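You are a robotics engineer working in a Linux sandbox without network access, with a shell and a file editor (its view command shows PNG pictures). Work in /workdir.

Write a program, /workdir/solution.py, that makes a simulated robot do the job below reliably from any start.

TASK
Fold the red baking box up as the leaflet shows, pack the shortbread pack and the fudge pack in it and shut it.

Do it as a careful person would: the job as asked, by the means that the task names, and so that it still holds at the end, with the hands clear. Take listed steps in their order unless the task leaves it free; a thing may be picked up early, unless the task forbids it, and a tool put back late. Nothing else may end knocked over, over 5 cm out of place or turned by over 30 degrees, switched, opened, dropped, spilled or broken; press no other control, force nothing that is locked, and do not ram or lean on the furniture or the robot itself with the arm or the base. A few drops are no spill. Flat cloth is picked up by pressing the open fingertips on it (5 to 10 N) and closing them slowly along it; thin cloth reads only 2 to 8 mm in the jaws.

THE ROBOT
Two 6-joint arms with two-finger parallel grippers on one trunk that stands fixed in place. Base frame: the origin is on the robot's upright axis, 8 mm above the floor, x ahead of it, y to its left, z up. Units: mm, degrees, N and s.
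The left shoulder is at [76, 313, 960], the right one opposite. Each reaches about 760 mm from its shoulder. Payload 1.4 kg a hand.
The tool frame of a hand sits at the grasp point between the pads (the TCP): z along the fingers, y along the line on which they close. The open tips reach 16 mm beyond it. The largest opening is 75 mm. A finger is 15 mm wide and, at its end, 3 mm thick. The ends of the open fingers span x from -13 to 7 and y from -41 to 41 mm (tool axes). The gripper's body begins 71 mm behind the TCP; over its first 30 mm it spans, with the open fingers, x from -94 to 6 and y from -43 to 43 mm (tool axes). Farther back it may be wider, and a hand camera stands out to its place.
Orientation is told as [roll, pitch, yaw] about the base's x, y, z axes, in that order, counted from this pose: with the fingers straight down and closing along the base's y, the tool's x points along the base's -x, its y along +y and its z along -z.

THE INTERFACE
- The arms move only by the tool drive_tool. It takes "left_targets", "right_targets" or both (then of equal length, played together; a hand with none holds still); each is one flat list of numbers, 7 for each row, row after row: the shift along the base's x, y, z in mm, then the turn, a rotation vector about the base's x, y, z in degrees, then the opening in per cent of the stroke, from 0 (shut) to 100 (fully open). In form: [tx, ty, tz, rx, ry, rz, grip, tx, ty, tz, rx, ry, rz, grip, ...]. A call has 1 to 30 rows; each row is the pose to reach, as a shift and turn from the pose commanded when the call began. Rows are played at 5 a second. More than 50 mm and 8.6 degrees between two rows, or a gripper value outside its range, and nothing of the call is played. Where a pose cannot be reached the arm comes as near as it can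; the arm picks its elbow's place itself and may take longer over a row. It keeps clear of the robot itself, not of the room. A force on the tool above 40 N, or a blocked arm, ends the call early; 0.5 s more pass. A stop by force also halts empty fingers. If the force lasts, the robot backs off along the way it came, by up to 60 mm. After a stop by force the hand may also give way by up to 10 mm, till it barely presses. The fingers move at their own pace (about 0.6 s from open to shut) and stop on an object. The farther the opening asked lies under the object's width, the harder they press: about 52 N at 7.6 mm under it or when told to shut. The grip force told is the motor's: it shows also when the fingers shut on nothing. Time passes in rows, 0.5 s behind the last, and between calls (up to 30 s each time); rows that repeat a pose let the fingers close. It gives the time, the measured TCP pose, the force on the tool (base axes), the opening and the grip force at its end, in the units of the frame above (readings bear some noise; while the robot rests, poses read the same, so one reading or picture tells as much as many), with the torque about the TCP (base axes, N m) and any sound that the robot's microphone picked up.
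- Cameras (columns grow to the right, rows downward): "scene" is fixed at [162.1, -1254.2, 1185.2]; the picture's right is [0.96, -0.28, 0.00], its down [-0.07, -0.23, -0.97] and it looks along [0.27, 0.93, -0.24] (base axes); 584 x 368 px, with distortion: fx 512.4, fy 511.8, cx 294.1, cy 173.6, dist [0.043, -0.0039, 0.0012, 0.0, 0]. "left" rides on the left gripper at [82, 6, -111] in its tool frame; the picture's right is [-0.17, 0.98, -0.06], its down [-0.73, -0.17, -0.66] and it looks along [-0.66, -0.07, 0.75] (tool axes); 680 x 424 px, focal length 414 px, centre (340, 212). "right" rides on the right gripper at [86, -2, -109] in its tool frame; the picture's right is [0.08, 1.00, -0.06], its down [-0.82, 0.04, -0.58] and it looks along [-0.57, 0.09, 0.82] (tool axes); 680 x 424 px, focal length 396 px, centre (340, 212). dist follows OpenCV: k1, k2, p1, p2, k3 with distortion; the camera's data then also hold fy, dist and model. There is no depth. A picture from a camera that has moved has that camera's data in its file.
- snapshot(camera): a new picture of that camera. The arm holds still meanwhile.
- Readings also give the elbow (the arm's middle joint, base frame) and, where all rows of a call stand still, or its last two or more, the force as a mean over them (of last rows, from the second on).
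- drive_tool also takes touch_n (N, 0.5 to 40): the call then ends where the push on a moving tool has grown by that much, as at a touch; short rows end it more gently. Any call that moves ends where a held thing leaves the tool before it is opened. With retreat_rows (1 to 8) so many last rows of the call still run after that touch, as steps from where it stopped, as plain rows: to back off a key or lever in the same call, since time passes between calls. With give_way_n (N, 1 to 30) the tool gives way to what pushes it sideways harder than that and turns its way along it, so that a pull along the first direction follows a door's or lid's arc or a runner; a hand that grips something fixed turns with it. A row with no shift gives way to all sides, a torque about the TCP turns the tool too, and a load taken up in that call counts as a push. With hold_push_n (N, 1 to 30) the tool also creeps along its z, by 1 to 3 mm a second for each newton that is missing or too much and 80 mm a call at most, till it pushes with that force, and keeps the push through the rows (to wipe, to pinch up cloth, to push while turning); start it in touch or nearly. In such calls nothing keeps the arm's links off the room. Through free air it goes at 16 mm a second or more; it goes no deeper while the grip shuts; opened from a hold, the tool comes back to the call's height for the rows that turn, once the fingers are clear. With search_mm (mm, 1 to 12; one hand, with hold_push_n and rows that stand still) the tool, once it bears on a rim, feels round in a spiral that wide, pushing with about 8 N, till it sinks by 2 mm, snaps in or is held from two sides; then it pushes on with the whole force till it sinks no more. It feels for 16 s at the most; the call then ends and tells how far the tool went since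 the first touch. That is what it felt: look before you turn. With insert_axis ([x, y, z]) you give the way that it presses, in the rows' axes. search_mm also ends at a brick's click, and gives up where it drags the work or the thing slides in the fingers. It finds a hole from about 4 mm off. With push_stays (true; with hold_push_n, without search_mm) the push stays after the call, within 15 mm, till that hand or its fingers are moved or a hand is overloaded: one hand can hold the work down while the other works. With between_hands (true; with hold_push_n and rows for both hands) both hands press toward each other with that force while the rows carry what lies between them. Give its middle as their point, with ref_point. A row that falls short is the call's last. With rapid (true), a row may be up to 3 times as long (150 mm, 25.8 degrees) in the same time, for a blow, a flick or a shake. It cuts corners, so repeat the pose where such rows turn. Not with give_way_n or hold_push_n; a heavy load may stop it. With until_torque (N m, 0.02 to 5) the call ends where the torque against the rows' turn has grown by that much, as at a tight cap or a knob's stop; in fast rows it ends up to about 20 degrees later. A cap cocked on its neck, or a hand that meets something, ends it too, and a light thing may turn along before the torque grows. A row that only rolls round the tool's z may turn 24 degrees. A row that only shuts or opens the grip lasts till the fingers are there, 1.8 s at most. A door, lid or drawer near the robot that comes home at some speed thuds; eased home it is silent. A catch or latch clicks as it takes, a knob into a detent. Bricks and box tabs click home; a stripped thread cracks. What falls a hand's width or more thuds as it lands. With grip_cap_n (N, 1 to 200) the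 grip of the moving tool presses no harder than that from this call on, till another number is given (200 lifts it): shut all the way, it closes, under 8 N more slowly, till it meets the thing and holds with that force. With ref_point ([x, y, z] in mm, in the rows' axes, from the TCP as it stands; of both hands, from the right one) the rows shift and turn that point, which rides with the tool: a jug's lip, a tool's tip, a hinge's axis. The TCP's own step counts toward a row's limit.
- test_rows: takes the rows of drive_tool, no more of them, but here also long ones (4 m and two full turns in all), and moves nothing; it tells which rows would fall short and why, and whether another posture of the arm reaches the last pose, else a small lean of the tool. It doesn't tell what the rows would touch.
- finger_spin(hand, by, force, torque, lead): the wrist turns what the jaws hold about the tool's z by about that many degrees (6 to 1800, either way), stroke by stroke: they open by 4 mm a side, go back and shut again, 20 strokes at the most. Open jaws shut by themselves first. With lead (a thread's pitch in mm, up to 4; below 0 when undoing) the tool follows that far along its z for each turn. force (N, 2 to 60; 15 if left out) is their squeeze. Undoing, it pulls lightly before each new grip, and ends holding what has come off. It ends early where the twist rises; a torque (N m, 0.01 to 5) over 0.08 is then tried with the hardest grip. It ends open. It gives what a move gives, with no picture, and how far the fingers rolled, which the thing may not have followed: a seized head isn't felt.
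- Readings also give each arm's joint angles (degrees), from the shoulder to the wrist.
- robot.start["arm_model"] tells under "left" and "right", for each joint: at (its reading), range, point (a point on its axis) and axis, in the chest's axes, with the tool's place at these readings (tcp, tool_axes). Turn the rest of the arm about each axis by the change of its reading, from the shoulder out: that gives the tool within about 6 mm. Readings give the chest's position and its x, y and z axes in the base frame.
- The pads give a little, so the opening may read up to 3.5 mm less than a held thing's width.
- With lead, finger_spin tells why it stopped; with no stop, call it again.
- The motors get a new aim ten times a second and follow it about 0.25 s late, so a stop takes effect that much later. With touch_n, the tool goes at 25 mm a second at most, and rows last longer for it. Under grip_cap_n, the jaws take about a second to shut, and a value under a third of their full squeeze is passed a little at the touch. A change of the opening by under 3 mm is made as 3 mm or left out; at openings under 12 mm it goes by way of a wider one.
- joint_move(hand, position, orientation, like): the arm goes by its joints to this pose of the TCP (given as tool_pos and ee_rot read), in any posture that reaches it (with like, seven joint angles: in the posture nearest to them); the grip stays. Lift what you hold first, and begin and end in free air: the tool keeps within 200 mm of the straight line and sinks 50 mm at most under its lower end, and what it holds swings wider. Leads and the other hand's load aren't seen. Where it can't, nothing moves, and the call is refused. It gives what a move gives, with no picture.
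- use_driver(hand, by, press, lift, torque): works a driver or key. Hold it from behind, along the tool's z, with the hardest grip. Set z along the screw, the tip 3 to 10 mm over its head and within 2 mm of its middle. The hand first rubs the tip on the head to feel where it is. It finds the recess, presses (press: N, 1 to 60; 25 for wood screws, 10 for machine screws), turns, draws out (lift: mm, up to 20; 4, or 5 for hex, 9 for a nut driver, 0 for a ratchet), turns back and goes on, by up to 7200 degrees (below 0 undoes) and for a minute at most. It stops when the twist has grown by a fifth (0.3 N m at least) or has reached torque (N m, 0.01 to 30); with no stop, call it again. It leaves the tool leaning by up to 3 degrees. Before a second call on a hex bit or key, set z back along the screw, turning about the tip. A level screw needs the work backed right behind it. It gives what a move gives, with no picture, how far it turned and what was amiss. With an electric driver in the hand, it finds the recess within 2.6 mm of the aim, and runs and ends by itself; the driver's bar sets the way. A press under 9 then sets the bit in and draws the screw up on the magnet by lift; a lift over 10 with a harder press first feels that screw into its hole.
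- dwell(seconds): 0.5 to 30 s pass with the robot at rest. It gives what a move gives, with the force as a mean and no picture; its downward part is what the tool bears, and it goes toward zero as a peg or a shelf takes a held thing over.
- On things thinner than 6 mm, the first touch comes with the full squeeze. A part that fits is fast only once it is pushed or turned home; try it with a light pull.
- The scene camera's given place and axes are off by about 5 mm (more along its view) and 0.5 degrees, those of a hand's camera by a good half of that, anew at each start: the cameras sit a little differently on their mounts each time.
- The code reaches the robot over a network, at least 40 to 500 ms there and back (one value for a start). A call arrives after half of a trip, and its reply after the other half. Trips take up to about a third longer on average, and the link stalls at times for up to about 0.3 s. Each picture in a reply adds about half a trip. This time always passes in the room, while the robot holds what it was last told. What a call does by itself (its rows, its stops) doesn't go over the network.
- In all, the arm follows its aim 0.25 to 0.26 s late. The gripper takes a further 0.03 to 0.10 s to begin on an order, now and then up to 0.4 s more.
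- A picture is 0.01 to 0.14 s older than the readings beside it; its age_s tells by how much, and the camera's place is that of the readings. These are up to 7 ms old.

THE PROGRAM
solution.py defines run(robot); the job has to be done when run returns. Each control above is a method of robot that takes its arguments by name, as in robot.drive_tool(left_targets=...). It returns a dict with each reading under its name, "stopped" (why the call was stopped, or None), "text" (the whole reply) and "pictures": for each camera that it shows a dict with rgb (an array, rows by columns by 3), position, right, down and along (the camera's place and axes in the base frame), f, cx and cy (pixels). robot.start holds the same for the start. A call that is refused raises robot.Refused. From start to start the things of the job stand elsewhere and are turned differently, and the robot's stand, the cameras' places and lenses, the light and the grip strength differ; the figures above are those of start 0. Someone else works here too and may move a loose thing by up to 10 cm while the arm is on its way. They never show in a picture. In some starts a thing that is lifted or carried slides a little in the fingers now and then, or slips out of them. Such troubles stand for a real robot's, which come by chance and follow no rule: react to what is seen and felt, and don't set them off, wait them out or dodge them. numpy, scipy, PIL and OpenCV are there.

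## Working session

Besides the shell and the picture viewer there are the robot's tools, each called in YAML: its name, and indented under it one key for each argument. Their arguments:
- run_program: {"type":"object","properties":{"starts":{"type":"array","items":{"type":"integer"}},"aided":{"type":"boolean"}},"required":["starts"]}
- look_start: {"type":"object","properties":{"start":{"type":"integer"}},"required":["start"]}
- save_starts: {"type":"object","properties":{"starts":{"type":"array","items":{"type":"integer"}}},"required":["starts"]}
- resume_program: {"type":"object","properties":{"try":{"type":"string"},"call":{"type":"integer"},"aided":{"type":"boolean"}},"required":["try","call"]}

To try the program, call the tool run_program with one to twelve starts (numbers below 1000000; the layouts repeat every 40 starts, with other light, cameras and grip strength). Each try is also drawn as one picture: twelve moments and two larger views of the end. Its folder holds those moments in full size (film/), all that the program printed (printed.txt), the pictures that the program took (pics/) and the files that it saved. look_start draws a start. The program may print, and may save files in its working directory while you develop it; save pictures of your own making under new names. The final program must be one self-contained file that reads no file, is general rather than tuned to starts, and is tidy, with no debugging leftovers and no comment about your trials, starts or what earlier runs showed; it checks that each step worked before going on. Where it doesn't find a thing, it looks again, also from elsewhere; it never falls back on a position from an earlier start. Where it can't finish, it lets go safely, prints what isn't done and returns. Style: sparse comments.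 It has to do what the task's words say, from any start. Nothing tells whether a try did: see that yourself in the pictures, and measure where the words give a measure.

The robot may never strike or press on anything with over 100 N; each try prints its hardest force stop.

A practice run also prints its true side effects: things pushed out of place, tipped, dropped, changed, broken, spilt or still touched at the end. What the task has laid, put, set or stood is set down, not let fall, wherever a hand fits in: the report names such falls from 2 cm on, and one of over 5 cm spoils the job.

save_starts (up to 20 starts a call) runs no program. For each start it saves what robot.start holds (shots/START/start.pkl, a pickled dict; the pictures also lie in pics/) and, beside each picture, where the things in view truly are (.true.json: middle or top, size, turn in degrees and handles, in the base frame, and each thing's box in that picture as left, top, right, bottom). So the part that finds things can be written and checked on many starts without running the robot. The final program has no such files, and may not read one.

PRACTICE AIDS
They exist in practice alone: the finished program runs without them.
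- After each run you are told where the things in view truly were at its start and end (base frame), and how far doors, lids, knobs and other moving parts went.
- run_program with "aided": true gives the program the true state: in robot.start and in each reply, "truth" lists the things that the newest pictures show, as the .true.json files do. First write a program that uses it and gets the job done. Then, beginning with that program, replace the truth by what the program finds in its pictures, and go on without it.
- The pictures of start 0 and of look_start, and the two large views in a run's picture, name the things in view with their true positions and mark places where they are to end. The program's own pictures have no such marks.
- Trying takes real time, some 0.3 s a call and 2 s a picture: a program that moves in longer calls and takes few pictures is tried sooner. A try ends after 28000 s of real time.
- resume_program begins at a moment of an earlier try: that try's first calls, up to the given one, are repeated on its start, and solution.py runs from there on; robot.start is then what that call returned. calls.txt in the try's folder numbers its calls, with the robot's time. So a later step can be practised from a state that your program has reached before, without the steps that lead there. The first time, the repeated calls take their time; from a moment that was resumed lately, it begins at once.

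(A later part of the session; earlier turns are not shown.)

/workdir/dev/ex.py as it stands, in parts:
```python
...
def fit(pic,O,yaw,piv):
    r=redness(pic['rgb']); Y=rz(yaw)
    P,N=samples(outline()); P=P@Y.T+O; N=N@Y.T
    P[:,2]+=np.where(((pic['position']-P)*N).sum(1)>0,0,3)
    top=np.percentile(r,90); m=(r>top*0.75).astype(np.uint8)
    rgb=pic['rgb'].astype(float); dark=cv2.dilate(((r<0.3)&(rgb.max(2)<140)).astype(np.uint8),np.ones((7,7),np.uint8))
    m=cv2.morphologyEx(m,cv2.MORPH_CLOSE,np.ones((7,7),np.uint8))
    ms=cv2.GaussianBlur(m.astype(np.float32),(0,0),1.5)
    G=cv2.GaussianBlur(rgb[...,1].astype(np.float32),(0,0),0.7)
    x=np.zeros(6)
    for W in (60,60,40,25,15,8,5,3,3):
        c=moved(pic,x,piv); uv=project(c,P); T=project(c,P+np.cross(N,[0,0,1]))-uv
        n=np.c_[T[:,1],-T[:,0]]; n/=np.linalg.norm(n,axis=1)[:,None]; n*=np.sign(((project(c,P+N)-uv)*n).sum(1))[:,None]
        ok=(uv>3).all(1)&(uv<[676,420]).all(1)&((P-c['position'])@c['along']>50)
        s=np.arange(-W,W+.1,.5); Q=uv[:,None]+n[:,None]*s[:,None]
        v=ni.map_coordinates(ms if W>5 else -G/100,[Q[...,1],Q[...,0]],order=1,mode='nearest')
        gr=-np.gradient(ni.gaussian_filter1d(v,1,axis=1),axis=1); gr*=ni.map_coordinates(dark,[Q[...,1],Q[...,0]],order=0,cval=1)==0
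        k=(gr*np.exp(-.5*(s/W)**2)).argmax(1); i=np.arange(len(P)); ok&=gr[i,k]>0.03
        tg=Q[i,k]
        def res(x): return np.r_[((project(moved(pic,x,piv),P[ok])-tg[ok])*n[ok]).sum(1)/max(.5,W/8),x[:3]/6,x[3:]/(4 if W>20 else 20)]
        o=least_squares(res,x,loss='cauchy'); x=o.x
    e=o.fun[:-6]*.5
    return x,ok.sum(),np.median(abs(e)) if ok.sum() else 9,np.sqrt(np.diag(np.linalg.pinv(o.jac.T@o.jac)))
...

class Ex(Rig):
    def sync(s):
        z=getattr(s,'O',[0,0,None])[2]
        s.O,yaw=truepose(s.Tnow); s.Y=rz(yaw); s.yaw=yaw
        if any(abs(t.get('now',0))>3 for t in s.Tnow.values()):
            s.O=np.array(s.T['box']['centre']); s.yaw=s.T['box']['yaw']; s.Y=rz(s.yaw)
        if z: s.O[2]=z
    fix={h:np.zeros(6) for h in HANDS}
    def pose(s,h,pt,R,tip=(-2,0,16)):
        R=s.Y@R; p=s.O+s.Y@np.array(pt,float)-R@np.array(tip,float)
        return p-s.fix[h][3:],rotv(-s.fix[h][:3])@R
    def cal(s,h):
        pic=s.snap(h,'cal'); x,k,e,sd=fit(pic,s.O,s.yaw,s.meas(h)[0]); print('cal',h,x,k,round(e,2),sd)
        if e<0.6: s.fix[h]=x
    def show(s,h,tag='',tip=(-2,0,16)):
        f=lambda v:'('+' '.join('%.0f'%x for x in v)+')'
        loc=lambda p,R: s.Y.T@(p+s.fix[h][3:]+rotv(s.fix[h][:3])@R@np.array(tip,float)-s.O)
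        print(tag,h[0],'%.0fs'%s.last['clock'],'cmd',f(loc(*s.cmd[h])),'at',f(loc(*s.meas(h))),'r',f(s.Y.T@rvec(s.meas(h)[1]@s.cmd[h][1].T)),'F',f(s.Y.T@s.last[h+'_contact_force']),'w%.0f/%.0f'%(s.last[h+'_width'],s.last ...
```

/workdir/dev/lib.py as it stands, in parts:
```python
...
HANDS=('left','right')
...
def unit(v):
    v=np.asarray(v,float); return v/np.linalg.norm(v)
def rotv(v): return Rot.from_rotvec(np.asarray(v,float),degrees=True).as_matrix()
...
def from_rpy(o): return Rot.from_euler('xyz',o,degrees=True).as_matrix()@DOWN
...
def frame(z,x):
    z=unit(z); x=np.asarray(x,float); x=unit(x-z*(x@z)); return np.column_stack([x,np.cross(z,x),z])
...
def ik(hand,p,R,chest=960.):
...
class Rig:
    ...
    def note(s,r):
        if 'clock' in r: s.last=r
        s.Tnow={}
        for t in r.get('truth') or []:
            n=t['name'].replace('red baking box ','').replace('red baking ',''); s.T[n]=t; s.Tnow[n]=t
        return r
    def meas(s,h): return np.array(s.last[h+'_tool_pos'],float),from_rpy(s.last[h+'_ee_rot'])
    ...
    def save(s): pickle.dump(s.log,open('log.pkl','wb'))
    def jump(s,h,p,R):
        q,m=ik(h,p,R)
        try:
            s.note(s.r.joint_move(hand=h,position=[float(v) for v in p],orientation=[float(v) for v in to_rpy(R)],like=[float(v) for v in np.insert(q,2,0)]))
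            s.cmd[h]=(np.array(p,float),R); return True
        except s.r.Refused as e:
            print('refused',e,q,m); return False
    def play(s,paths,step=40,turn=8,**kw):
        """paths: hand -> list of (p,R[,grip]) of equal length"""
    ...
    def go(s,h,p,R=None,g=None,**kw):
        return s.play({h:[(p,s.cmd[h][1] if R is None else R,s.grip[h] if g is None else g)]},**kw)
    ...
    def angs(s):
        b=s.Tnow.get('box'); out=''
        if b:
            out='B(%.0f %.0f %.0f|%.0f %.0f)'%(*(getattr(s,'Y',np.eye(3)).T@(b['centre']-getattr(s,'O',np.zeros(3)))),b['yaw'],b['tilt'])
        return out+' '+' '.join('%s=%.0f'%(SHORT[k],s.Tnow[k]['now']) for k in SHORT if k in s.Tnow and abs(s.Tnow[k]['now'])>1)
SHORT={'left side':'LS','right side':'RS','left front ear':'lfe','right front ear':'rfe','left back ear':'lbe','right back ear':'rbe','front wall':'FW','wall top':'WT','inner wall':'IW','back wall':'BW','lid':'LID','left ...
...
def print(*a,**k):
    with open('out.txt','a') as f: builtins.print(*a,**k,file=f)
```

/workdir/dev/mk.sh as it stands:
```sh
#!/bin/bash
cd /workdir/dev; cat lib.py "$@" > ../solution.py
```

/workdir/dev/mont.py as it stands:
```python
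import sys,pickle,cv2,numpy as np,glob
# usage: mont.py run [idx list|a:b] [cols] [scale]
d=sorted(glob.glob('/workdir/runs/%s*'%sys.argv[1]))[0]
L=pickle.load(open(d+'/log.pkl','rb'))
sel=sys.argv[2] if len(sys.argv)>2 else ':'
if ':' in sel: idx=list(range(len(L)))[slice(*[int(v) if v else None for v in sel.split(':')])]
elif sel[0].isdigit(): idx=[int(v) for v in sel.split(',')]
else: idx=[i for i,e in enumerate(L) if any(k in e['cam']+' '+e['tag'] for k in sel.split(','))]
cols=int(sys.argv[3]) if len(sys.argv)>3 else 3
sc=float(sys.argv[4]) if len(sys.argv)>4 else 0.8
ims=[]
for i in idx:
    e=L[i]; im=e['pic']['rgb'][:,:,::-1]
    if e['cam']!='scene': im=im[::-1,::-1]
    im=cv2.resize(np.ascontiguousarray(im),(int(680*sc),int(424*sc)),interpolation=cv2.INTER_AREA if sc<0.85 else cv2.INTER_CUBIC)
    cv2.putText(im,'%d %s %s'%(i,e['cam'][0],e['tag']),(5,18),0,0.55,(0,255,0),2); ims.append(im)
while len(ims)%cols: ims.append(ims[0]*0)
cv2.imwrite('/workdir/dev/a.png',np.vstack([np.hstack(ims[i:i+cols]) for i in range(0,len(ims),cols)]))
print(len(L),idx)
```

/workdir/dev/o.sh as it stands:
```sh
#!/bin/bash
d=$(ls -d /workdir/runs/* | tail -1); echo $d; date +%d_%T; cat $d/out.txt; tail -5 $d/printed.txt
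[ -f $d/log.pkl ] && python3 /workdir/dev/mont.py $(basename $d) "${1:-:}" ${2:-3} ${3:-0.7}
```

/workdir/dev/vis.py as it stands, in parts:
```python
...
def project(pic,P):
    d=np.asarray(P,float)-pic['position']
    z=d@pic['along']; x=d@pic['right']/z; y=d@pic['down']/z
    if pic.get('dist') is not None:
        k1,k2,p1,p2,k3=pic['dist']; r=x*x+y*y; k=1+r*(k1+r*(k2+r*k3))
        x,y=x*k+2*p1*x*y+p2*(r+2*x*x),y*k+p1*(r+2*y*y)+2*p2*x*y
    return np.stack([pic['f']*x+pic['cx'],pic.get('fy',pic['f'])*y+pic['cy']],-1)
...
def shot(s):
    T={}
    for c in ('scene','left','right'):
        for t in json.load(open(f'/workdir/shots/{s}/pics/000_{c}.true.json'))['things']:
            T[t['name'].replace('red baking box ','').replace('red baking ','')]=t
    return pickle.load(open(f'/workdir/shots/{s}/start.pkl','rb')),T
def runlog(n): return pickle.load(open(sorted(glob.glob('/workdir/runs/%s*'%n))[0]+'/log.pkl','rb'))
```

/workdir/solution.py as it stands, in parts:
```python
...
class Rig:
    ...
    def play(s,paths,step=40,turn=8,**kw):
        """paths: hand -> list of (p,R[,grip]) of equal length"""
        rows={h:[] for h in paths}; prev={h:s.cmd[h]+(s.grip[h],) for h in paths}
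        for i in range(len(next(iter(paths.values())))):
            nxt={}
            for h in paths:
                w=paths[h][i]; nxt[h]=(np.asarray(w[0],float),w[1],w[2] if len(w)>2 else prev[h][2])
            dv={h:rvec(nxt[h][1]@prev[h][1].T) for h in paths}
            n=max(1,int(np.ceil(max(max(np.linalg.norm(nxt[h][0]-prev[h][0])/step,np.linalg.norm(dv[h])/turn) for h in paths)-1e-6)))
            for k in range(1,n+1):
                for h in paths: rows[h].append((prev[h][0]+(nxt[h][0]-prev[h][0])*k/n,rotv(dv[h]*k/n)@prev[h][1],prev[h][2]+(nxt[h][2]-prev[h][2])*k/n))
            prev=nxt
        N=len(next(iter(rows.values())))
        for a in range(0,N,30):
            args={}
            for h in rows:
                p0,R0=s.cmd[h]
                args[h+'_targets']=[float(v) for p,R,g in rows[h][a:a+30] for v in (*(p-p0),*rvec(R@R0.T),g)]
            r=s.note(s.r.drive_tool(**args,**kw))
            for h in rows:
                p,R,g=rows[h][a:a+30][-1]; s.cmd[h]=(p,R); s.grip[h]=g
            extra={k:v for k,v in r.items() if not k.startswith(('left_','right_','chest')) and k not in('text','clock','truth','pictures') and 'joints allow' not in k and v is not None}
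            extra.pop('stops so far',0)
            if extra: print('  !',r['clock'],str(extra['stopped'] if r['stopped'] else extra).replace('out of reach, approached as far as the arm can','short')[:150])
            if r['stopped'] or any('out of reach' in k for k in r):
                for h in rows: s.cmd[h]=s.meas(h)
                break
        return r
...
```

```bash
cd /workdir/dev; cat > t.py <<'EOF'
from vis import *
rows=[]
for s in (0,3,10,17,21,33):
    st,T=shot(s); row=[]
    for h in HANDS:
        pic=st['pictures'][h]; p=np.array(st[h+'_tool_pos']); R=from_rpy(st[h+'_ee_rot'])
        for sg in (1,-1):
            uv=project(pic,p+R@[-2,sg*39,16]); u,v=np.round(uv).astype(int)
            im=cv2.copyMakeBorder(np.ascontiguousarray(pic['rgb'][:,:,::-1]),60,60,60,60,0)[v+60-25:v+60+35,u+60-35:u+60+35]
            im=cv2.resize(im,None,fx=4,fy=4,interpolation=cv2.INTER_CUBIC); cv2.circle(im,(35*4+2,25*4+2),3,(0,255,0),-1); row.append(im[::-1,::-1])
    rows.append(np.vstack(row))
cv2.imwrite('a.png',np.hstack(rows))
L=runlog('018')
ims=[cv2.resize(np.ascontiguousarray(L[i]['pic']['rgb'][::-1,::-1,::-1])[60:330,180:520],None,fx=2,fy=2,interpolation=cv2.INTER_CUBIC) for i in (15,16,17,18)]
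cv2.imwrite('b.png',np.vstack([np.hstack(ims[:2]),np.hstack(ims[2:])]))
EOF
python3 t.py
```

```text
(no output)
```

View /workdir/dev/a.png

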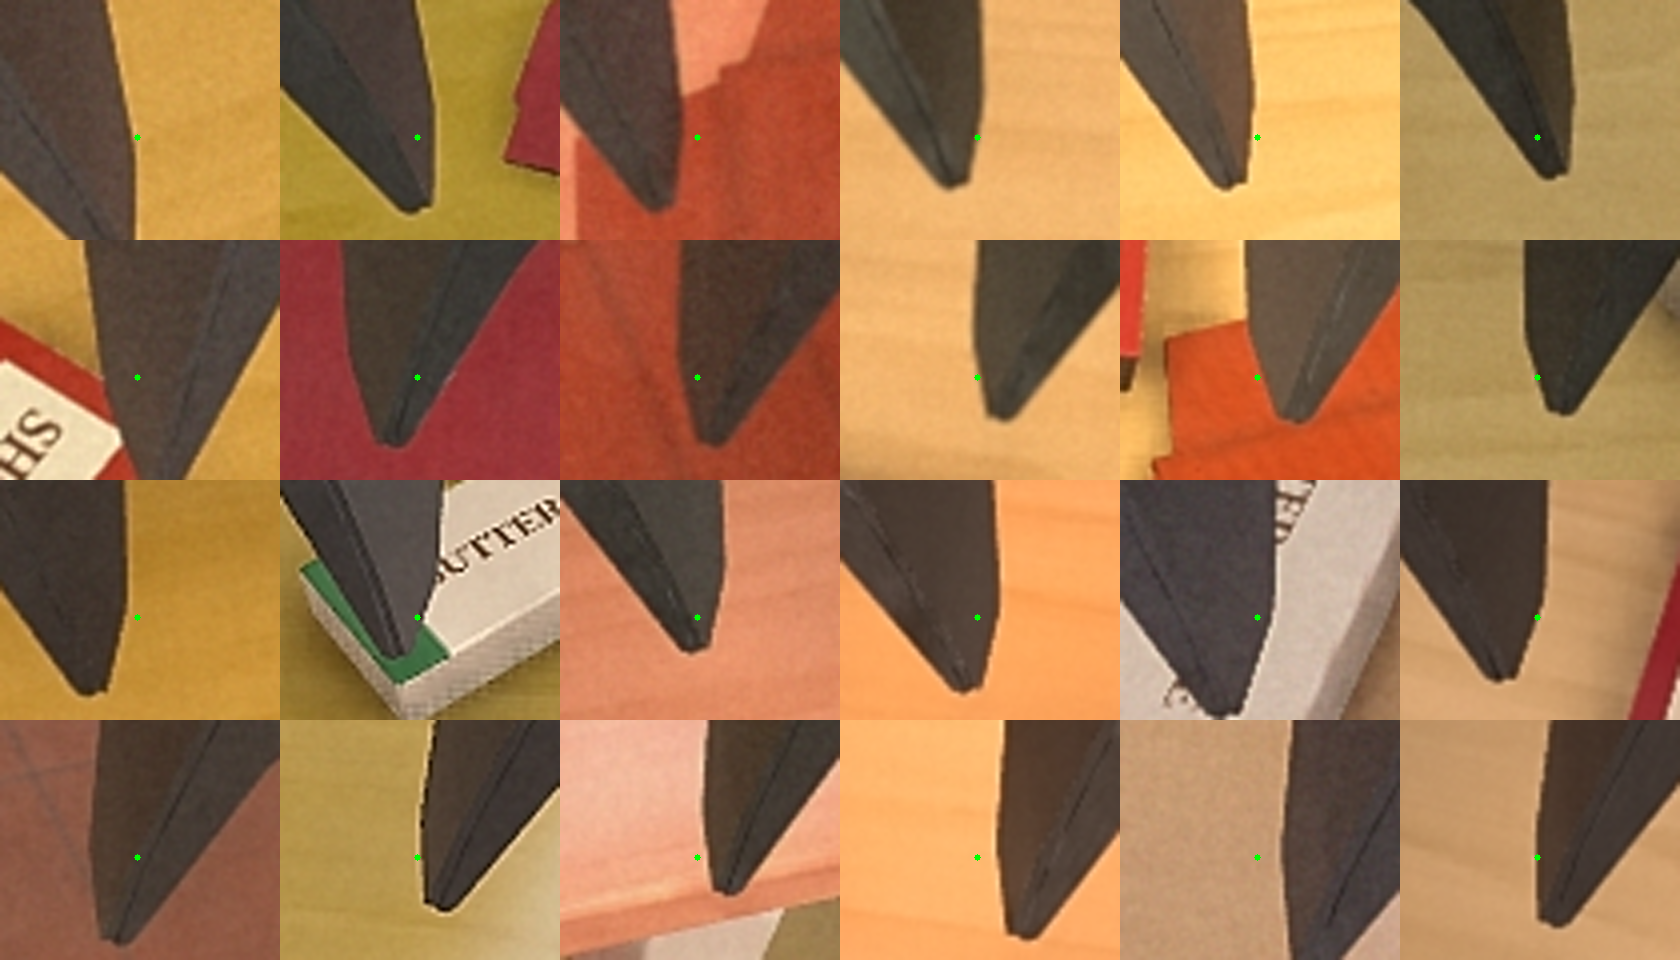

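View /workdir/dev/b.png

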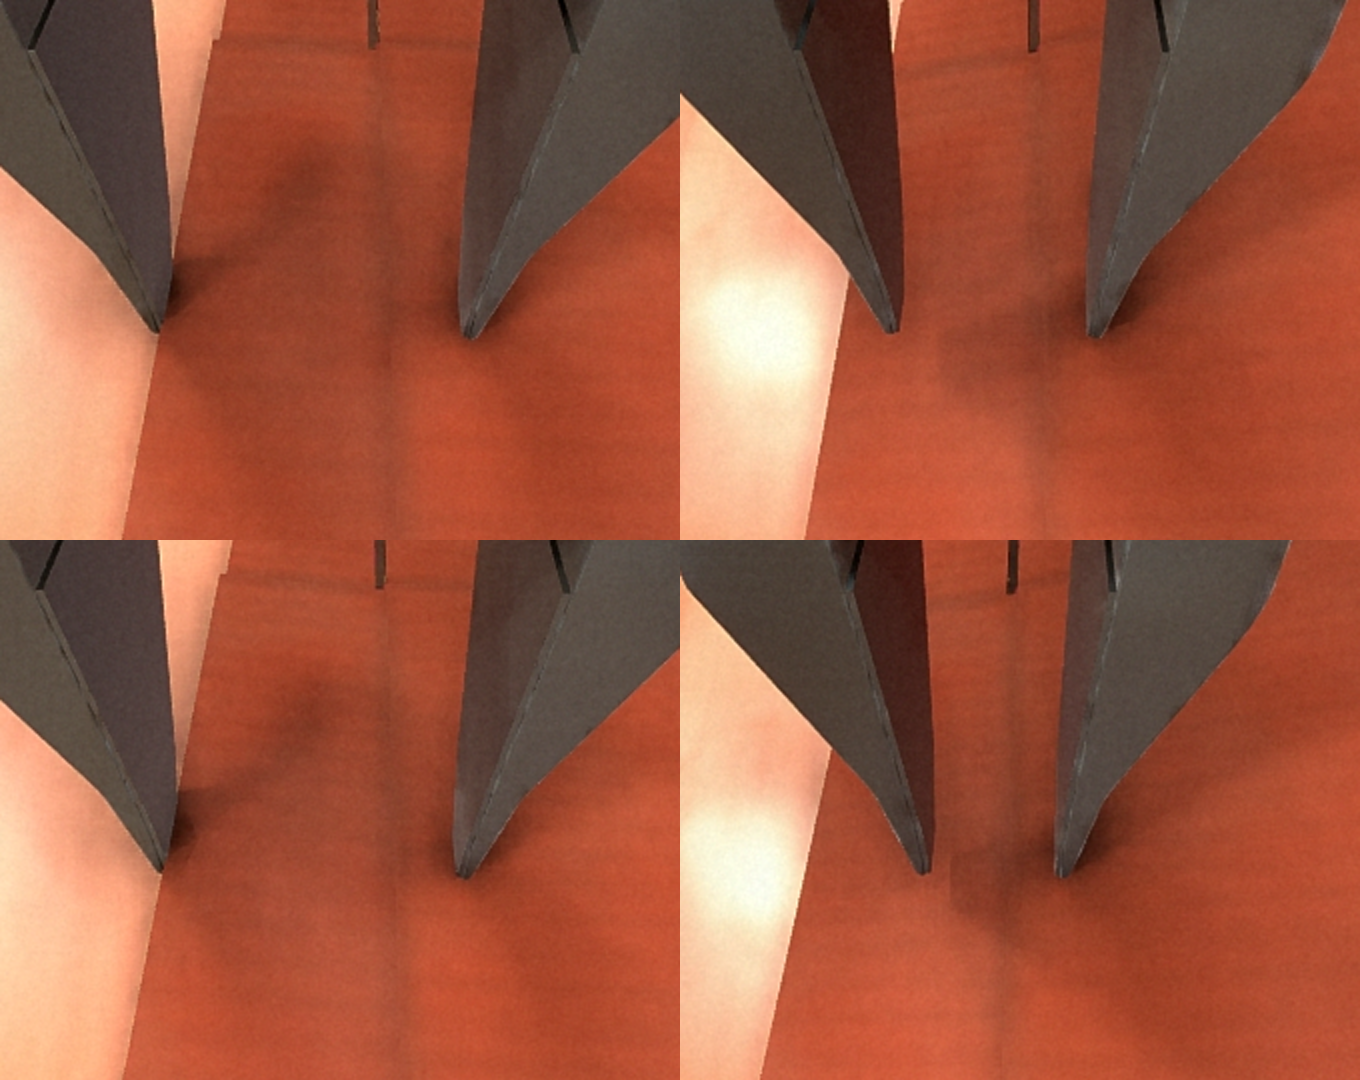

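```bash
cd /workdir/dev; cat > tipfit.py <<'EOF'
from vis import *
from scipy import ndimage as ni
from scipy.optimize import least_squares
def toolcam(st,h):
    pic=dict(st['pictures'][h]); p=np.array(st[h+'_tool_pos']); R=from_rpy(st[h+'_ee_rot'])
    pic['position']=R.T@(np.array(pic['position'])-p)
    for k in('right','down','along'): pic[k]=R.T@np.array(pic[k])
    return pic
def poly(m,sg):
    # far edge point, far corner, near corner inner, near corner outer, outer kink
    return np.array([[m[0],37.5,0],[m[1],37.5,16],[m[2],37.5,m[5]],[m[2],m[3],m[5]],[m[2],m[4],-12]])*[1,sg,1]
def pts(m,sg):
    Q=poly(m,sg); P=[];T=[]
    for a,b,n in zip(Q,Q[1:],(10,10,4,20)):
        for s in np.linspace(.15,.85,n) if n>4 else np.linspace(.35,.65,n): P.append(a+(b-a)*s);T.append(unit(b-a))
    return np.array(P),np.array(T)
def normals(pic,P,T,sg):
    uv=project(pic,P); t=project(pic,P+T)-uv; n=np.c_[-t[:,1],t[:,0]]*-sg; return uv,n/np.linalg.norm(n,axis=1)[:,None]
D=[]
for s in range(40):
    st,_=shot(s)
    for h in HANDS:
        pic=toolcam(st,h); a=cv2.GaussianBlur(np.sqrt(pic['rgb'][...,0].astype(np.float32)),(0,0),.8); D.append((pic,a))
m=np.array([-15,-7,6.5,40.5,46,16.]); sh=np.zeros((80,3))
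for it in range(5):
    obs=[]
    for i,(pic,a) in enumerate(D):
        gy,gx=np.gradient(a); o=[]
        for sg in(1,-1):
            P,T=pts(m,sg); uv,n=normals(pic,P+sh[i],T,sg)
            if it<2:
                d=np.stack(np.meshgrid(np.arange(-35,36),np.arange(-35,36)),-1).reshape(-1,1,2); Q=np.round(uv+d).astype(int); u=Q[...,0].clip(0,679); v=Q[...,1].clip(0,423)
                sc=np.tanh((gx[v,u]*n[:,0]+gy[v,u]*n[:,1])/.5).sum(1); uv=uv+d[sc.argmax(),0]
            s=np.arange(-3,3.01,.1); Q=uv[:,None]+n[:,None]*s[:,None]; v=ni.map_coordinates(a**2,[Q[...,1],Q[...,0]],order=3); g=np.gradient(v,axis=1)
            o.append((Q[np.arange(len(P)),g.argmax(1)],n))
        obs.append(o)
    def r1(m,i,x): return np.concatenate([((project(D[i][0],pts(m,sg)[0]+x)-tg)*n).sum(1) for sg,(tg,n) in zip((1,-1),obs[i])])
    for k in range(4):
        H=np.eye(6)*1e-3;b=np.zeros(6);keep=[];es=[]
        for i in range(80):
            r=r1(m,i,sh[i]); w=1/(1+(r/(.7 if k or it else 30))**2)/.25
            A=np.array([(r1(m+e*.01,i,sh[i])-r)/.01 for e in np.eye(6)]).T; B=np.array([(r1(m,i,sh[i]+e*.01)-r)/.01 for e in np.eye(3)]).T
            V=np.linalg.inv(B.T@(B*w[:,None])+np.eye(3)/9); W=A.T@(B*w[:,None]); gb=B.T@(w*r)+sh[i]/9
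            H+=A.T@(A*w[:,None])-W@V@W.T; b+=A.T@(w*r)-W@V@gb; keep.append((V,W,gb)); es.append(np.median(abs(r)))
        dm=-np.linalg.solve(H,b); m+=dm
        for i,(V,W,gb) in enumerate(keep): sh[i]-=V@(gb+W.T@dm)
    print(m,np.median(es),np.sort(es)[-5:],sh.std(0),abs(sh).max(0))
print(sh[20:22],sh[18:20],sh[42:44])
EOF
time python3 tipfit.py
```

```text
[-18.7  -5.8   6.   40.3  45.3  16.3] 0.13133367669694515 [0.3 0.3 0.3 0.3 0.5] [2.7 1.7 3.3] [6.9 4.2 8.1]
[-19.2  -4.9   6.1  40.3  45.2  15.8] 0.11313311459795339 [0.3 0.3 0.3 0.4 0.5] [2.7 1.7 3.3] [6.7 4.2 7.6]
[-19.1  -4.8   6.1  40.2  45.1  15.7] 0.11057989148957825 [0.3 0.3 0.3 0.3 0.4] [2.7 1.7 3.3] [6.7 4.2 7.6]
[-19.1  -4.8   6.1  40.2  45.2  15.7] 0.10533344397104888 [0.3 0.3 0.3 0.3 0.4] [2.7 1.7 3.3] [6.7 4.2 7.6]
[-19.1  -4.8   6.1  40.2  45.1  15.7] 0.1026245729994521 [0.3 0.3 0.3 0.3 0.5] [2.7 1.7 3.3] [6.7 4.2 7.6]
[[ 3.3  1.9 -4.3]
 [-1.2 -1.7 -3. ]] [[-2.3  0.2  1.2]
 [ 0.9 -0.3  0.8]] [[ 2.1  0.7 -6.1]
 [ 5.7 -2.  -5.2]]
real	0m11.413s
user	0m10.997s
sys	0m0.535s
```

```bash
cd /workdir/dev; python3 - <<'EOF'
s=open('ex.py').read()
s=s.replace("class Ex(Rig):\n",'''FINGER=np.array([[-19.1,0,0],[-4.8,0,16],[6.1,0,15.7],[6.1,2.7,15.7],[6.1,7.6,-12]])
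def tipcal(pic,p,R,width):
    gy,gx=np.gradient(cv2.GaussianBlur(np.sqrt(pic['rgb'][...,0].astype(np.float32)),(0,0),.8))
    red=cv2.GaussianBlur(pic['rgb'][...,0].astype(np.float32),(0,0),.8)
    obs=[]
    for sg in(1,-1):
        Q=(FINGER+[0,width/2,0])*[1,sg,1]
        seg=[(a+(b-a)*s,unit(b-a)) for a,b,n in zip(Q,Q[1:],(10,10,4,20)) for s in (np.linspace(.15,.85,n) if n>4 else np.linspace(.35,.65,n))]
        P=np.array([a for a,_ in seg])@R.T+p; T=np.array([t for _,t in seg])@R.T
        uv=project(pic,P); t=project(pic,P+T)-uv; n=np.c_[t[:,1],-t[:,0]]*sg; n/=np.linalg.norm(n,axis=1)[:,None]
        d=np.stack(np.meshgrid(np.arange(-35,36),np.arange(-35,36)),-1).reshape(-1,1,2); q=np.round(uv+d).astype(int); u=q[...,0].clip(0,679); v=q[...,1].clip(0,423)
        uv=uv+d[np.tanh((gx[v,u]*n[:,0]+gy[v,u]*n[:,1])/.5).sum(1).argmax(),0]
        s=np.arange(-3,3.01,.1); q=uv[:,None]+n[:,None]*s[:,None]
        k=np.gradient(ni.map_coordinates(red,[q[...,1],q[...,0]],order=3),axis=1).argmax(1)
        obs.append((P,q[np.arange(len(P)),k],n))
    P,tg,n=(np.vstack(o) for o in zip(*obs))
    o=least_squares(lambda x:np.r_[((project(pic,P+R@x)-tg)*n).sum(1)/.5,x/3],np.zeros(3),loss='soft_l1')
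    return o.x,np.median(abs(o.fun))*.5
class Ex(Rig):
    def __init__(s,robot):
        Rig.__init__(s,robot); s.sh={h:tipcal(robot.start['pictures'][h],*s.meas(h),75)[0] for h in HANDS}
    def snap(s,c,tag=''):
        pic=Rig.snap(s,c,tag)
        if c in HANDS: pic['position']=np.array(pic['position'])-s.meas(c)[1]@s.sh[c]
        return pic
''').replace('(-2,0,16)','(0.6,0,16)')
s=s.replace("tg=Q[i,k]\n","k=k.clip(1,len(s)-2); a,b,cc=gr[i,k-1],gr[i,k],gr[i,k+1]; tg=Q[i,k]+n*(.5*np.clip(.5*(a-cc)/np.minimum(a-2*b+cc,-1e-9),-.5,.5))[:,None]\n")
open('ex.py','w').write(s)
s=open('lib.py').read()
s=s.replace("'%s=%.0f'%(SHORT[k],s.Tnow[k]['now']) for k in SHORT if k in s.Tnow and abs(s.Tnow[k]['now'])>1","'%s=%.1f'%(SHORT[k],s.Tnow[k]['now']) for k in SHORT if k in s.Tnow and abs(s.Tnow[k]['now'])>.4")
open('lib.py','w').write(s)
EOF
cat > e6.py <<'EOF'
def pinch(g,h,c,u,L,sg,press=35,cap=12,angles=(1,4,8,12,16)):
    c=np.array([*c,0.]); u=np.array([*u,0.]); ax=np.cross(u,[0,0,1])
    R0=frame([0,0,-1],np.cross(sg*u,[0,0,-1]))
    R=lambda a: rotv(ax*a)@R0
    tb=lambda w:(.6,-sg*w/2,16)
    P=lambda b,z,a,w,gr=None: g.pose(h,c-u*b+[0,0,z],R(a),tb(w))+(w/.75 if gr is None else gr,)
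    b=20; w=L+b
    g.go(h,g.cmd[h][0],g=w/.75,grip_cap_n=200)
    if not g.jump(h,*P(b-6,90,-4,w)[:2]): return
    g.cal(h)
    g.play({h:[P(b-6,25,-4,w)]},step=15); g.cal(h)
    g.play({h:[P(b-6,-1,-4,w),P(b+6,-1,-4,w)]},step=5); g.show(h,'land',tip=tb(w))
    g.play({h:[P(b+2,-press,-4,w)]},step=8); g.show(h,'down',tip=tb(w))
    g.play({h:[P(b,-press,-4,w,0)]},grip_cap_n=cap); g.show(h,'sq',tip=tb(w)); g.snap(h)
    for a in angles:
        g.play({h:[P(b,-press,a,w,0)]},turn=3); g.show(h,'roll%d'%a,tip=tb(w))
        if g.last[h+'_width']<L: break
        for t in (.5,1):
            g.note(g.r.dwell(seconds=t)); print('   ',g.last['clock'],g.last[h+'_width'],g.last[h+'_grasp_force'],g.last[h+'_wrist_torque'],g.angs())
    g.snap(h)
    g.play({h:[P(b,-press,a,w,100)]},grip_cap_n=200); g.show(h,'open',tip=tb(w))
    g.play({h:[P(b,100,0,w,100)]},step=20); g.show(h,'up',tip=tb(60))
def run(robot):
    g=Ex(robot); g.sync()
    home={h:g.cmd[h] for h in HANDS}
    pinch(g,'left',(-86.5,0),(-1,0),48.3,-1,press=45,cap=15,angles=(-2,0,2,4,7,10,13))
    g.jump('left',*home['left']); g.snap('scene'); g.sync()
    pinch(g,'left',(0,312.5),(0,1),39.5,-1,press=28,cap=15,angles=(-1,2,6,10,15,20,25))
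    g.snap('scene'); print(g.angs())
    g.save()
EOF
./mk.sh ex.py e6.py
```

```text
(no output)
```

run_program:
  starts: [10]
  aided: true

```text
start 10: the program ran to its end; ended at 40 s after 33 calls; force stops 0; side effects: none; picture: runs/019_start10/film.png
truly, at the start (base frame, mm): red baking box middle [476.0, 0.0, 747.0], turned 13.0 degrees; shortbread pack middle [475.0, 563.0, 756.0], turned 38.0 degrees; red baking box inside top [475.0, 1.0, 749.0], turned 13.0 degrees; fudge pack middle [654.0, -296.0, 756.0], turned 36.0 degrees; red baking box left lid wing middle [326.0, 201.0, 747.0], turned to 0.0 degrees (shut 90.0, open 0.0); red baking box lid middle [425.0, 220.0, 747.0], turned to 0.0 degrees (shut 90.0, open 0.0); red baking box lid flap middle [401.0, 324.0, 747.0], turned to 0.0 degrees (shut 90.0, open 0.0); red baking box left back ear middle [342.0, 87.0, 747.0], turned to 0.0 degrees (shut 90.0, open 0.0); red baking box back wall middle [450.0, 113.0, 747.0], turned to -0.0 degrees (shut 90.0, open 0.0); red baking box right lid wing middle [522.0, 246.0, 747.0], turned to 0.0 degrees (shut 90.0, open 0.0); red baking box right back ear middle [557.0, 137.0, 747.0], turned to 0.0 degrees (shut 90.0, open 0.0); red baking box left side middle [368.0, -25.0, 747.0], turned to 0.0 degrees (shut 90.0, open 0.0); red baking box right side middle [583.0, 25.0, 747.0], turned to 0.0 degrees (shut 90.0, open 0.0); red baking box left front ear middle [394.0, -139.0, 747.0], turned to -0.0 degrees (shut 90.0, open 0.0); leaflet middle [730.0, 217.0, 879.0], turned -90.0 degrees; red baking box inner wall middle [514.0, -166.0, 747.0], turned to 0.0 degrees (shut 90.0, open 0.0)
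truly, at the end (base frame, mm): red baking box middle [478.0, 1.0, 747.0], turned 13.0 degrees; shortbread pack middle [475.0, 563.0, 756.0], turned 38.0 degrees; red baking box inside top [478.0, 3.0, 749.0], turned 13.0 degrees; fudge pack middle [654.0, -296.0, 756.0], turned 36.0 degrees; red baking box left lid wing middle [329.0, 202.0, 748.0], turned to 0.0 degrees (shut 90.0, open 0.0); red baking box lid middle [428.0, 222.0, 747.0], turned to -0.0 degrees (shut 90.0, open 0.0); red baking box lid flap middle [404.0, 325.0, 747.0], turned to 0.0 degrees (shut 90.0, open 0.0); red baking box left back ear middle [345.0, 89.0, 748.0], turned to 0.0 degrees (shut 90.0, open 0.0); red baking box back wall middle [452.0, 114.0, 747.0], turned to 0.0 degrees (shut 90.0, open 0.0); red baking box right lid wing middle [525.0, 248.0, 747.0], turned to -0.0 degrees (shut 90.0, open 0.0); red baking box right back ear middle [560.0, 139.0, 748.0], turned to 0.0 degrees (shut 90.0, open 0.0); red baking box left side middle [371.0, -23.0, 748.0], turned to 0.1 degrees (shut 90.0, open 0.0); red baking box right side middle [586.0, 26.0, 748.0], turned to 0.0 degrees (shut 90.0, open 0.0); red baking box left front ear middle [397.0, -138.0, 748.0], turned to 0.1 degrees (shut 90.0, open 0.0); leaflet middle [730.0, 217.0, 879.0], turned -90.0 degrees; red baking box inner wall middle [517.0, -164.0, 748.0], turned to 0.0 degrees (shut 90.0, open 0.0)
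truly, parts that move: red baking box left lid wing turns from 90 (shut) to 0 (open) degrees: 0 at the start, 0 to 0 on the way, 0 at the end; red baking box lid turns from 90 (shut) to 0 (open) degrees: 0 at the start, 0 to 0 on the way, -0 at the end; red baking box lid flap turns from 90 (shut) to 0 (open) degrees: 0 at the start, 0 to 0 on the way, 0 at the end; red baking box left back ear turns from 90 (shut) to 0 (open) degrees: 0 at the start, 0 to 0 on the way, 0 at the end; red baking box back wall turns from 90 (shut) to 0 (open) degrees: -0 at the start, -0 to -0 on the way, 0 at the end; red baking box right lid wing turns from 90 (shut) to 0 (open) degrees: 0 at the start, 0 to 0 on the way, -0 at the end; red baking box right back ear turns from 90 (shut) to 0 (open) degrees: 0 at the start, 0 to 0 on the way, 0 at the end; red baking box left side turns from 90 (shut) to 0 (open) degrees: 0 at the start, 0 to 9.4 on the way, 0.1 at the end
```

```bash
cd /workdir/dev; ./o.sh : 5 0.5
```

```text
/workdir/runs/019_start10
04_12:58:54
cal left [ 0.5 -0.6  4.  -5.   3.2 -1.1] 124 0.13 [0.2 0.1 0.  0.2 0.6 0.6]
cal left [ 0.8 -0.5  4.  -3.7  6.1  0.7] 103 0.13 [0.2 0.1 0.1 0.2 0.4 0.7]
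land l 7s cmd (-61 0 -1) at (-69 -2 7) r (-0 1 0) F (-4 4 3) w68/1 B(0 -0 1|13 0) 
down l 9s cmd (-64 -0 -45) at (-70 -2 5) r (-0 1 0) F (-5 7 19) w68/0 B(0 -0 1|13 0) 
sq l 10s cmd (-67 0 -45) at (-74 -3 5) r (0 1 -0) F (-6 6 19) w55/8 B(-2 -1 1|13 0) 
roll-2 l 11s cmd (-67 0 -45) at (-75 -3 4) r (1 -0 -0) F (-8 7 16) w54/10 B(-2 -1 1|13 0) 
    12.3 53.6 10.2 [0.14, -0.3, -0.05] B(-2 -1 1|13 0) 
    14.0 53.6 9.8 [0.16, -0.21, -0.02] B(-2 -1 1|13 0) 
roll0 l 15s cmd (-67 0 -45) at (-75 -3 4) r (1 -1 -0) F (-7 5 15) w54/10 B(-2 -1 1|13 0) LS=1.6
    16.0 53.6 9.7 [0.14, -0.33, 0.05] B(-1 -1 1|13 0) LS=1.6
    17.6 53.6 9.8 [0.2, -0.29, 0.04] B(-1 -1 1|13 0) LS=1.6
roll2 l 18s cmd (-67 0 -45) at (-75 -3 4) r (1 -1 -0) F (-4 -0 14) w54/9 B(-1 -1 1|13 0) LS=3.8
    19.6 53.6 9.0 [0.19, -0.35, -0.01] B(-1 -1 1|13 0) LS=3.8
    21.3 53.6 9.6 [0.19, -0.35, -0.04] B(-1 -1 1|13 0) LS=3.8
roll4 l 23s cmd (-67 0 -45) at (-75 -3 4) r (0 -1 -0) F (-6 4 15) w52/11 B(-1 -1 1|13 0) LS=6.6
    23.8 52.2 10.8 [0.19, -0.37, -0.04] B(-1 -1 1|13 0) LS=6.5
    25.4 52.2 10.1 [0.16, -0.3, -0.02] B(-1 -1 1|13 0) LS=6.5
roll7 l 26s cmd (-67 0 -45) at (-75 -3 3) r (0 -1 -0) F (-7 5 14) w52/10 B(-1 -1 1|13 0) LS=9.4
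    27.4 52.2 9.1 [0.21, -0.39, 0.01] B(-1 -1 1|13 0) LS=9.4
    29.1 52.2 9.2 [0.21, -0.41, -0.01] B(-1 -1 1|13 0) LS=9.4
roll10 l 32s cmd (-67 0 -45) at (-58 -5 1) r (-1 -3 0) F (2 -1 16) w7/0 B(-2 -2 1|13 0) 
open l 34s cmd (-67 0 -45) at (-87 -4 5) r (0 3 0) F (-6 0 16) w74/0 B(-1 -2 1|13 0) 
up l 36s cmd (-71 0 100) at (-71 2 88) r (1 1 -0) F (-3 5 -3) w75/0 B(2 1 1|13 0) 
refused it found no way there; nothing moved [  -4.3   14.6  119.2   46.4   85.2 -175.4] -57.35911799303324
B(-1 -0 1|13 0) 
6 [0, 1, 2, 3, 4, 5]
```

```bash
cd /workdir/dev; cat > e7.py <<'EOF'
def best(g,h,pt,Rs,tip):
    return max(Rs,key=lambda R:ik(h,*g.pose(h,pt,R,tip))[1])
def hold(g,h,pt,z,along,press=30):
    z=unit(z); x=np.cross(along,z); R=max((frame(z,x),frame(z,-x)),key=lambda R:R[2,0])
    g.go(h,g.cmd[h][0],g=100)
    g.jump(h,*g.pose(h,(*pt,80),R)); g.cal(h)
    g.go(h,*g.pose(h,(*pt,15),R),step=15); g.go(h,*g.pose(h,(*pt,-press),R),step=8); g.show(h,'hold')
def ramp(g,h,c,u,L,tilt,push=20,tops=(30,60,90,120,150)):
    c=np.array([*c,0.]); u=np.array([*u,0.]); ax=np.cross(u,[0,0,1]); Z=np.array([0,0,1.])
    RR=lambda sg,t: rotv(-ax*t)@frame([0,0,-1],np.cross(sg*u,[0,0,-1]))
    sg=max((1,-1),key=lambda sg:ik(h,*g.pose(h,c+u*L,RR(sg,tilt)))[1]); ta=(.6,sg*37.5,16)
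    P=lambda r,z,t=tilt: g.pose(h,c+u*r+Z*z,RR(sg,t),ta)
    g.go(h,g.cmd[h][0],g=100)
    if not g.jump(h,*P(L+8,70)): return
    g.cal(h); g.go(h,*P(L+8,20),step=15); g.cal(h)
    g.go(h,*P(L+6,-5),step=5); g.show(h,'land',tip=ta)
    g.go(h,*P(L-push,-2),step=5); g.show(h,'push',tip=ta); g.snap(h)
    for z in (4,8,12,16,20):
        g.go(h,*P(L-push,z)); g.show(h,'lift',tip=ta)
    g.snap(h)
    arc=lambda a,r=L-14:P(r*np.cos(np.radians(a)),1+r*np.sin(np.radians(a)))
    for top in tops:
        g.play({h:[arc(a) for a in range(30,top+1,10)]},step=5); g.show(h,'arc%d'%top,tip=ta); g.snap(h)
        g.play({h:[arc(a) for a in range(top,29,-10)]+[P(L+6,5)]},step=8); g.show(h,'back',tip=ta)
        g.play({h:[P(L+4,1),P(L-10,3)]},step=5)
    g.go(h,*P(L+10,5)); g.note(g.r.dwell(seconds=10)); g.show(h,'dw',tip=ta)
def run(robot):
    g=Ex(robot); g.sync()
    home={h:g.cmd[h] for h in HANDS}
    hold(g,'right',(0,235),(0,.6,-1),(1,0,0),40)
    ramp(g,'left',(0,312.5),(0,1),39.5,35)
    g.snap('scene'); print(g.angs())
    g.save()
EOF
./mk.sh ex.py e7.py
```

```text
(no output)
```

run_program:
  starts: [9]
  aided: true

```text
start 9: the program ran to its end; ended at 65 s after 42 calls; force stops 0; side effects: none; picture: runs/020_start9/film.png
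truly, at the start (base frame, mm): red baking box middle [407.0, -95.0, 749.0], turned -2.0 degrees; shortbread pack middle [326.0, 438.0, 757.0], turned -100.0 degrees; red baking box inside top [407.0, -93.0, 750.0], turned -2.0 degrees; fudge pack middle [431.0, -373.0, 757.0], turned -23.0 degrees; red baking box lid flap middle [421.0, 237.0, 749.0], turned to 0.0 degrees (shut 90.0, open 0.0); red baking box left lid wing middle [316.0, 139.0, 749.0], turned to 0.0 degrees (shut 90.0, open 0.0); red baking box inner wall middle [400.0, -265.0, 749.0], turned to 0.0 degrees (shut 90.0, open 0.0); red baking box lid middle [417.0, 131.0, 749.0], turned to 0.0 degrees (shut 90.0, open 0.0); red baking box left front ear middle [292.0, -208.0, 749.0], turned to -0.0 degrees (shut 90.0, open 0.0); red baking box wall top middle [401.0, -238.0, 749.0], turned to -0.0 degrees (shut 90.0, open 0.0); red baking box front wall middle [402.0, -211.0, 749.0], turned to -0.0 degrees (shut 90.0, open 0.0); red baking box right lid wing middle [518.0, 130.0, 749.0], turned to 0.0 degrees (shut 90.0, open 0.0)
truly, at the end (base frame, mm): red baking box middle [407.0, -105.0, 749.0], turned -2.0 degrees; red baking box inside top [407.0, -103.0, 750.0], turned -2.0 degrees; fudge pack middle [431.0, -373.0, 757.0], turned -23.0 degrees; red baking box lid flap middle [420.0, 227.0, 749.0], turned to -0.0 degrees (shut 90.0, open 0.0); red baking box left side middle [296.0, -101.0, 749.0], turned to -0.0 degrees (shut 90.0, open 0.0); red baking box lid middle [416.0, 121.0, 749.0], turned to 0.0 degrees (shut 90.0, open 0.0); red baking box left lid wing middle [315.0, 128.0, 749.0], turned to 0.0 degrees (shut 90.0, open 0.0); red baking box right lid wing middle [516.0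, 120.0, 749.0], turned to 0.0 degrees (shut 90.0, open 0.0); red baking box left front ear middle [292.0, -218.0, 749.0], turned to 0.0 degrees (shut 90.0, open 0.0); red baking box left back ear middle [301.0, 14.0, 749.0], turned to 0.0 degrees (shut 90.0, open 0.0); red baking box front wall middle [402.0, -221.0, 749.0], turned to 0.0 degrees (shut 90.0, open 0.0); red baking box back wall middle [411.0, 11.0, 749.0], turned to -0.0 degrees (shut 90.0, open 0.0); red baking box wall top middle [401.0, -248.0, 749.0], turned to 0.0 degrees (shut 90.0, open 0.0); red baking box inner wall middle [400.0, -275.0, 749.0], turned to -0.0 degrees (shut 90.0, open 0.0); red baking box right back ear middle [522.0, 6.0, 749.0], turned to 0.0 degrees (shut 90.0, open 0.0); red baking box right side middle [517.0, -109.0, 749.0], turned to -0.0 degrees (shut 90.0, open 0.0)
truly, parts that move: red baking box lid flap turns from 90 (shut) to 0 (open) degrees: 0 at the start, 0 to 0 on the way, -0 at the end; red baking box left lid wing turns from 90 (shut) to 0 (open) degrees: 0 at the start, 0 to 0 on the way, 0 at the end; red baking box inner wall turns from 90 (shut) to 0 (open) degrees: 0 at the start, 0 to 0 on the way, -0 at the end; red baking box lid turns from 90 (shut) to 0 (open) degrees: 0 at the start, 0 to 0 on the way, 0 at the end; red baking box left front ear turns from 90 (shut) to 0 (open) degrees: -0 at the start, -0 to -0 on the way, 0 at the end; red baking box wall top turns from 90 (shut) to 0 (open) degrees: -0 at the start, -0 to -0 on the way, 0 at the end; red baking box front wall turns from 90 (shut) to 0 (open) degrees: -0 at the start, -0 to -0 on the way, 0 at the end; red baking box right lid wing turns from 90 (shut) to 0 (open) degrees: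 0 at the start, 0 to 0 on the way, 0 at the end
```

```bash
cd /workdir/dev; ./o.sh : 4 0.5
```

```text
/workdir/runs/020_start9
04_13:00:27
refused it found no way there; nothing moved [ 41.2  46.9  83.1  27.5  68.1 138.1] -20.06070902579586
cal right [-25.5 -35.9  70.1 145.3  -7.6   6.2] 18 0.34 [ 0.6  2.2  0.8 11.   3.3 10.1]
  ! 7.3 {'right hand short': 'row 28 (row 28: joint 6 at its end (1 is at the shoulder); short by 4.0 mm and 1.0 degrees)'}
  ! 8.1 {'right hand short': 'row 1 (row 1: joint 6 at its end (1 is at the shoulder); short by 8.0 mm and 2.0 degrees)'}
hold r 8s cmd (2 -21 114) at (2 -21 114) r (0 0 0) F (1 0 1) w75/0 B(-0 0 2|-2 0) 
cal left [-1.1  6.3  1.9  4.5 -3.   0.1] 173 0.21 [0.1 0.2 0.1 1.2 0.2 1. ]
cal left [-1.3  7.   2.   4.6 -3.2  0.9] 150 0.2 [0.1 0.2 0.1 0.9 0.4 0.9]
land l 14s cmd (-0 358 -5) at (3 358 1) r (-0 -1 0) F (0 1 2) w75/0 B(-0 0 2|-2 0) 
push l 16s cmd (0 332 -2) at (2 338 -0) r (1 -0 0) F (-1 1 1) w75/0 B(0 -10 2|-2 0) 
lift l 16s cmd (0 332 4) at (1 337 1) r (1 -0 0) F (4 2 0) w75/0 B(0 -10 2|-2 0) 
lift l 17s cmd (0 332 8) at (-1 337 1) r (1 0 0) F (1 1 -2) w75/0 B(0 -10 2|-2 0) 
lift l 18s cmd (0 332 12) at (-2 337 4) r (1 1 -0) F (0 1 -2) w75/0 B(0 -10 2|-2 0) 
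lift l 19s cmd (0 332 16) at (-3 337 7) r (1 1 -0) F (0 1 -2) w75/0 B(0 -10 2|-2 0) 
lift l 20s cmd (0 332 20) at (-4 336 12) r (1 1 -0) F (2 2 -2) w75/0 B(0 -10 2|-2 0) 
arc30 l 21s cmd (0 335 14) at (-3 337 11) r (1 1 -0) F (-0 0 -1) w75/0 B(0 -10 2|-2 0) 
back l 22s cmd (-0 358 5) at (0 359 6) r (1 -0 0) F (-3 -2 1) w75/0 B(0 -10 2|-2 0) 
arc60 l 26s cmd (0 325 23) at (1 329 17) r (1 0 -0) F (3 1 -2) w75/0 B(0 -10 2|-2 0) 
back l 28s cmd (-0 358 5) at (0 360 7) r (1 -0 0) F (-6 -2 1) w75/0 B(0 -10 2|-2 0) 
arc90 l 32s cmd (-0 313 26) at (-2 316 22) r (1 1 -0) F (6 3 -2) w75/0 B(0 -10 2|-2 0) 
back l 35s cmd (-0 358 5) at (-0 360 6) r (1 -0 0) F (-3 -1 1) w75/0 B(0 -10 2|-2 0) 
arc120 l 39s cmd (-0 300 23) at (0 302 20) r (0 0 -0) F (3 0 -1) w75/0 B(0 -10 2|-2 0) 
back l 43s cmd (-0 358 5) at (0 358 7) r (1 -0 0) F (-3 -2 0) w75/0 B(0 -10 2|-2 0) 
arc150 l 48s cmd (-0 290 14) at (3 293 17) r (0 -1 -0) F (2 0 0) w75/0 B(0 -10 2|-2 0) 
back l 52s cmd (-0 358 5) at (0 360 6) r (1 -0 0) F (-2 -1 1) w75/0 B(0 -10 2|-2 0) 
dw l 65s cmd (0 362 5) at (-1 363 5) r (1 -0 0) F (-2 -0 1) w75/0 B(0 -10 2|-2 0) 
B(0 -10 2|-2 0) 
11 [0, 1, 2, 3, 4, 5, 6, 7, 8, 9, 10]
```

```bash
cd /workdir/dev; cat > dry.py <<'EOF'
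import sys,builtins,pickle,json,os
import numpy as np
s=int(sys.argv[1]); os.chdir('/tmp')
G={}; exec(open('/workdir/solution.py').read(),G)
st=pickle.load(open(f'/workdir/shots/{s}/start.pkl','rb'))
tr=[t for c in('scene','left','right') for t in json.load(open(f'/workdir/shots/{s}/pics/000_{c}.true.json'))['things']]
st['truth']=tr
class M:
    class Refused(Exception): pass
    start=st; cur=dict(st,stopped=None)
    def rep(m): return {k:v for k,v in m.cur.items() if k.startswith(('left_','right_')) or k in('clock','stopped','truth')}
    def snapshot(m,camera): return dict(pictures={camera:dict(st['pictures'][camera])},truth=tr)
    def put(m,h,p,R): m.cur[h+'_tool_pos']=p; m.cur[h+'_ee_rot']=G['to_rpy'](R); return G['ik'](h,p,R)
    def joint_move(m,hand,position,orientation,like):
        q,g=m.put(hand,np.array(position),G['from_rpy'](orientation)); print('jump',hand,np.array(position),q,'%.0f'%g,'BAD' if g<0 else ''); return m.rep()
    def dwell(m,seconds): return m.rep()
    def drive_tool(m,**k):
        for h in('left','right'):
            if h+'_targets' in k:
                p0=np.array(m.cur[h+'_tool_pos']); R0=G['from_rpy'](m.cur[h+'_ee_rot']); w=[]
                for r in np.reshape(k[h+'_targets'],(-1,7)): w.append(m.put(h,p0+r[:3],G['rotv'](r[3:6])@R0)); m.cur[h+'_width']=max(r[6]*.75,55*(r[6]==0))
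                q,g=min(w,key=lambda a:a[1])
                if g<2: print(' BAD row',h,q,g)
        return m.rep()
G['print']=lambda *a,**k:None; G['Ex'].cal=lambda s,h:None; G['Ex'].save=lambda s:None
G['run'](M())
EOF
sed -i 's/R=max((frame(z,x),frame(z,-x)),key=lambda R:R\[2,0\])/R=best(g,h,(*pt,0),(frame(z,x),frame(z,-x)),(0,0,16))/' e7.py; ./mk.sh ex.py e7.py; python3 dry.py 9
```

```text
jump right [416.8 132.1 841.2] [ 47.3  57.1  53.4  44.9  70.6 -36. ] 37 
jump left [422.2 243.1 851.8] [-5.1 39.5 88.1 57.6 55.3 -9.2] 30 
```

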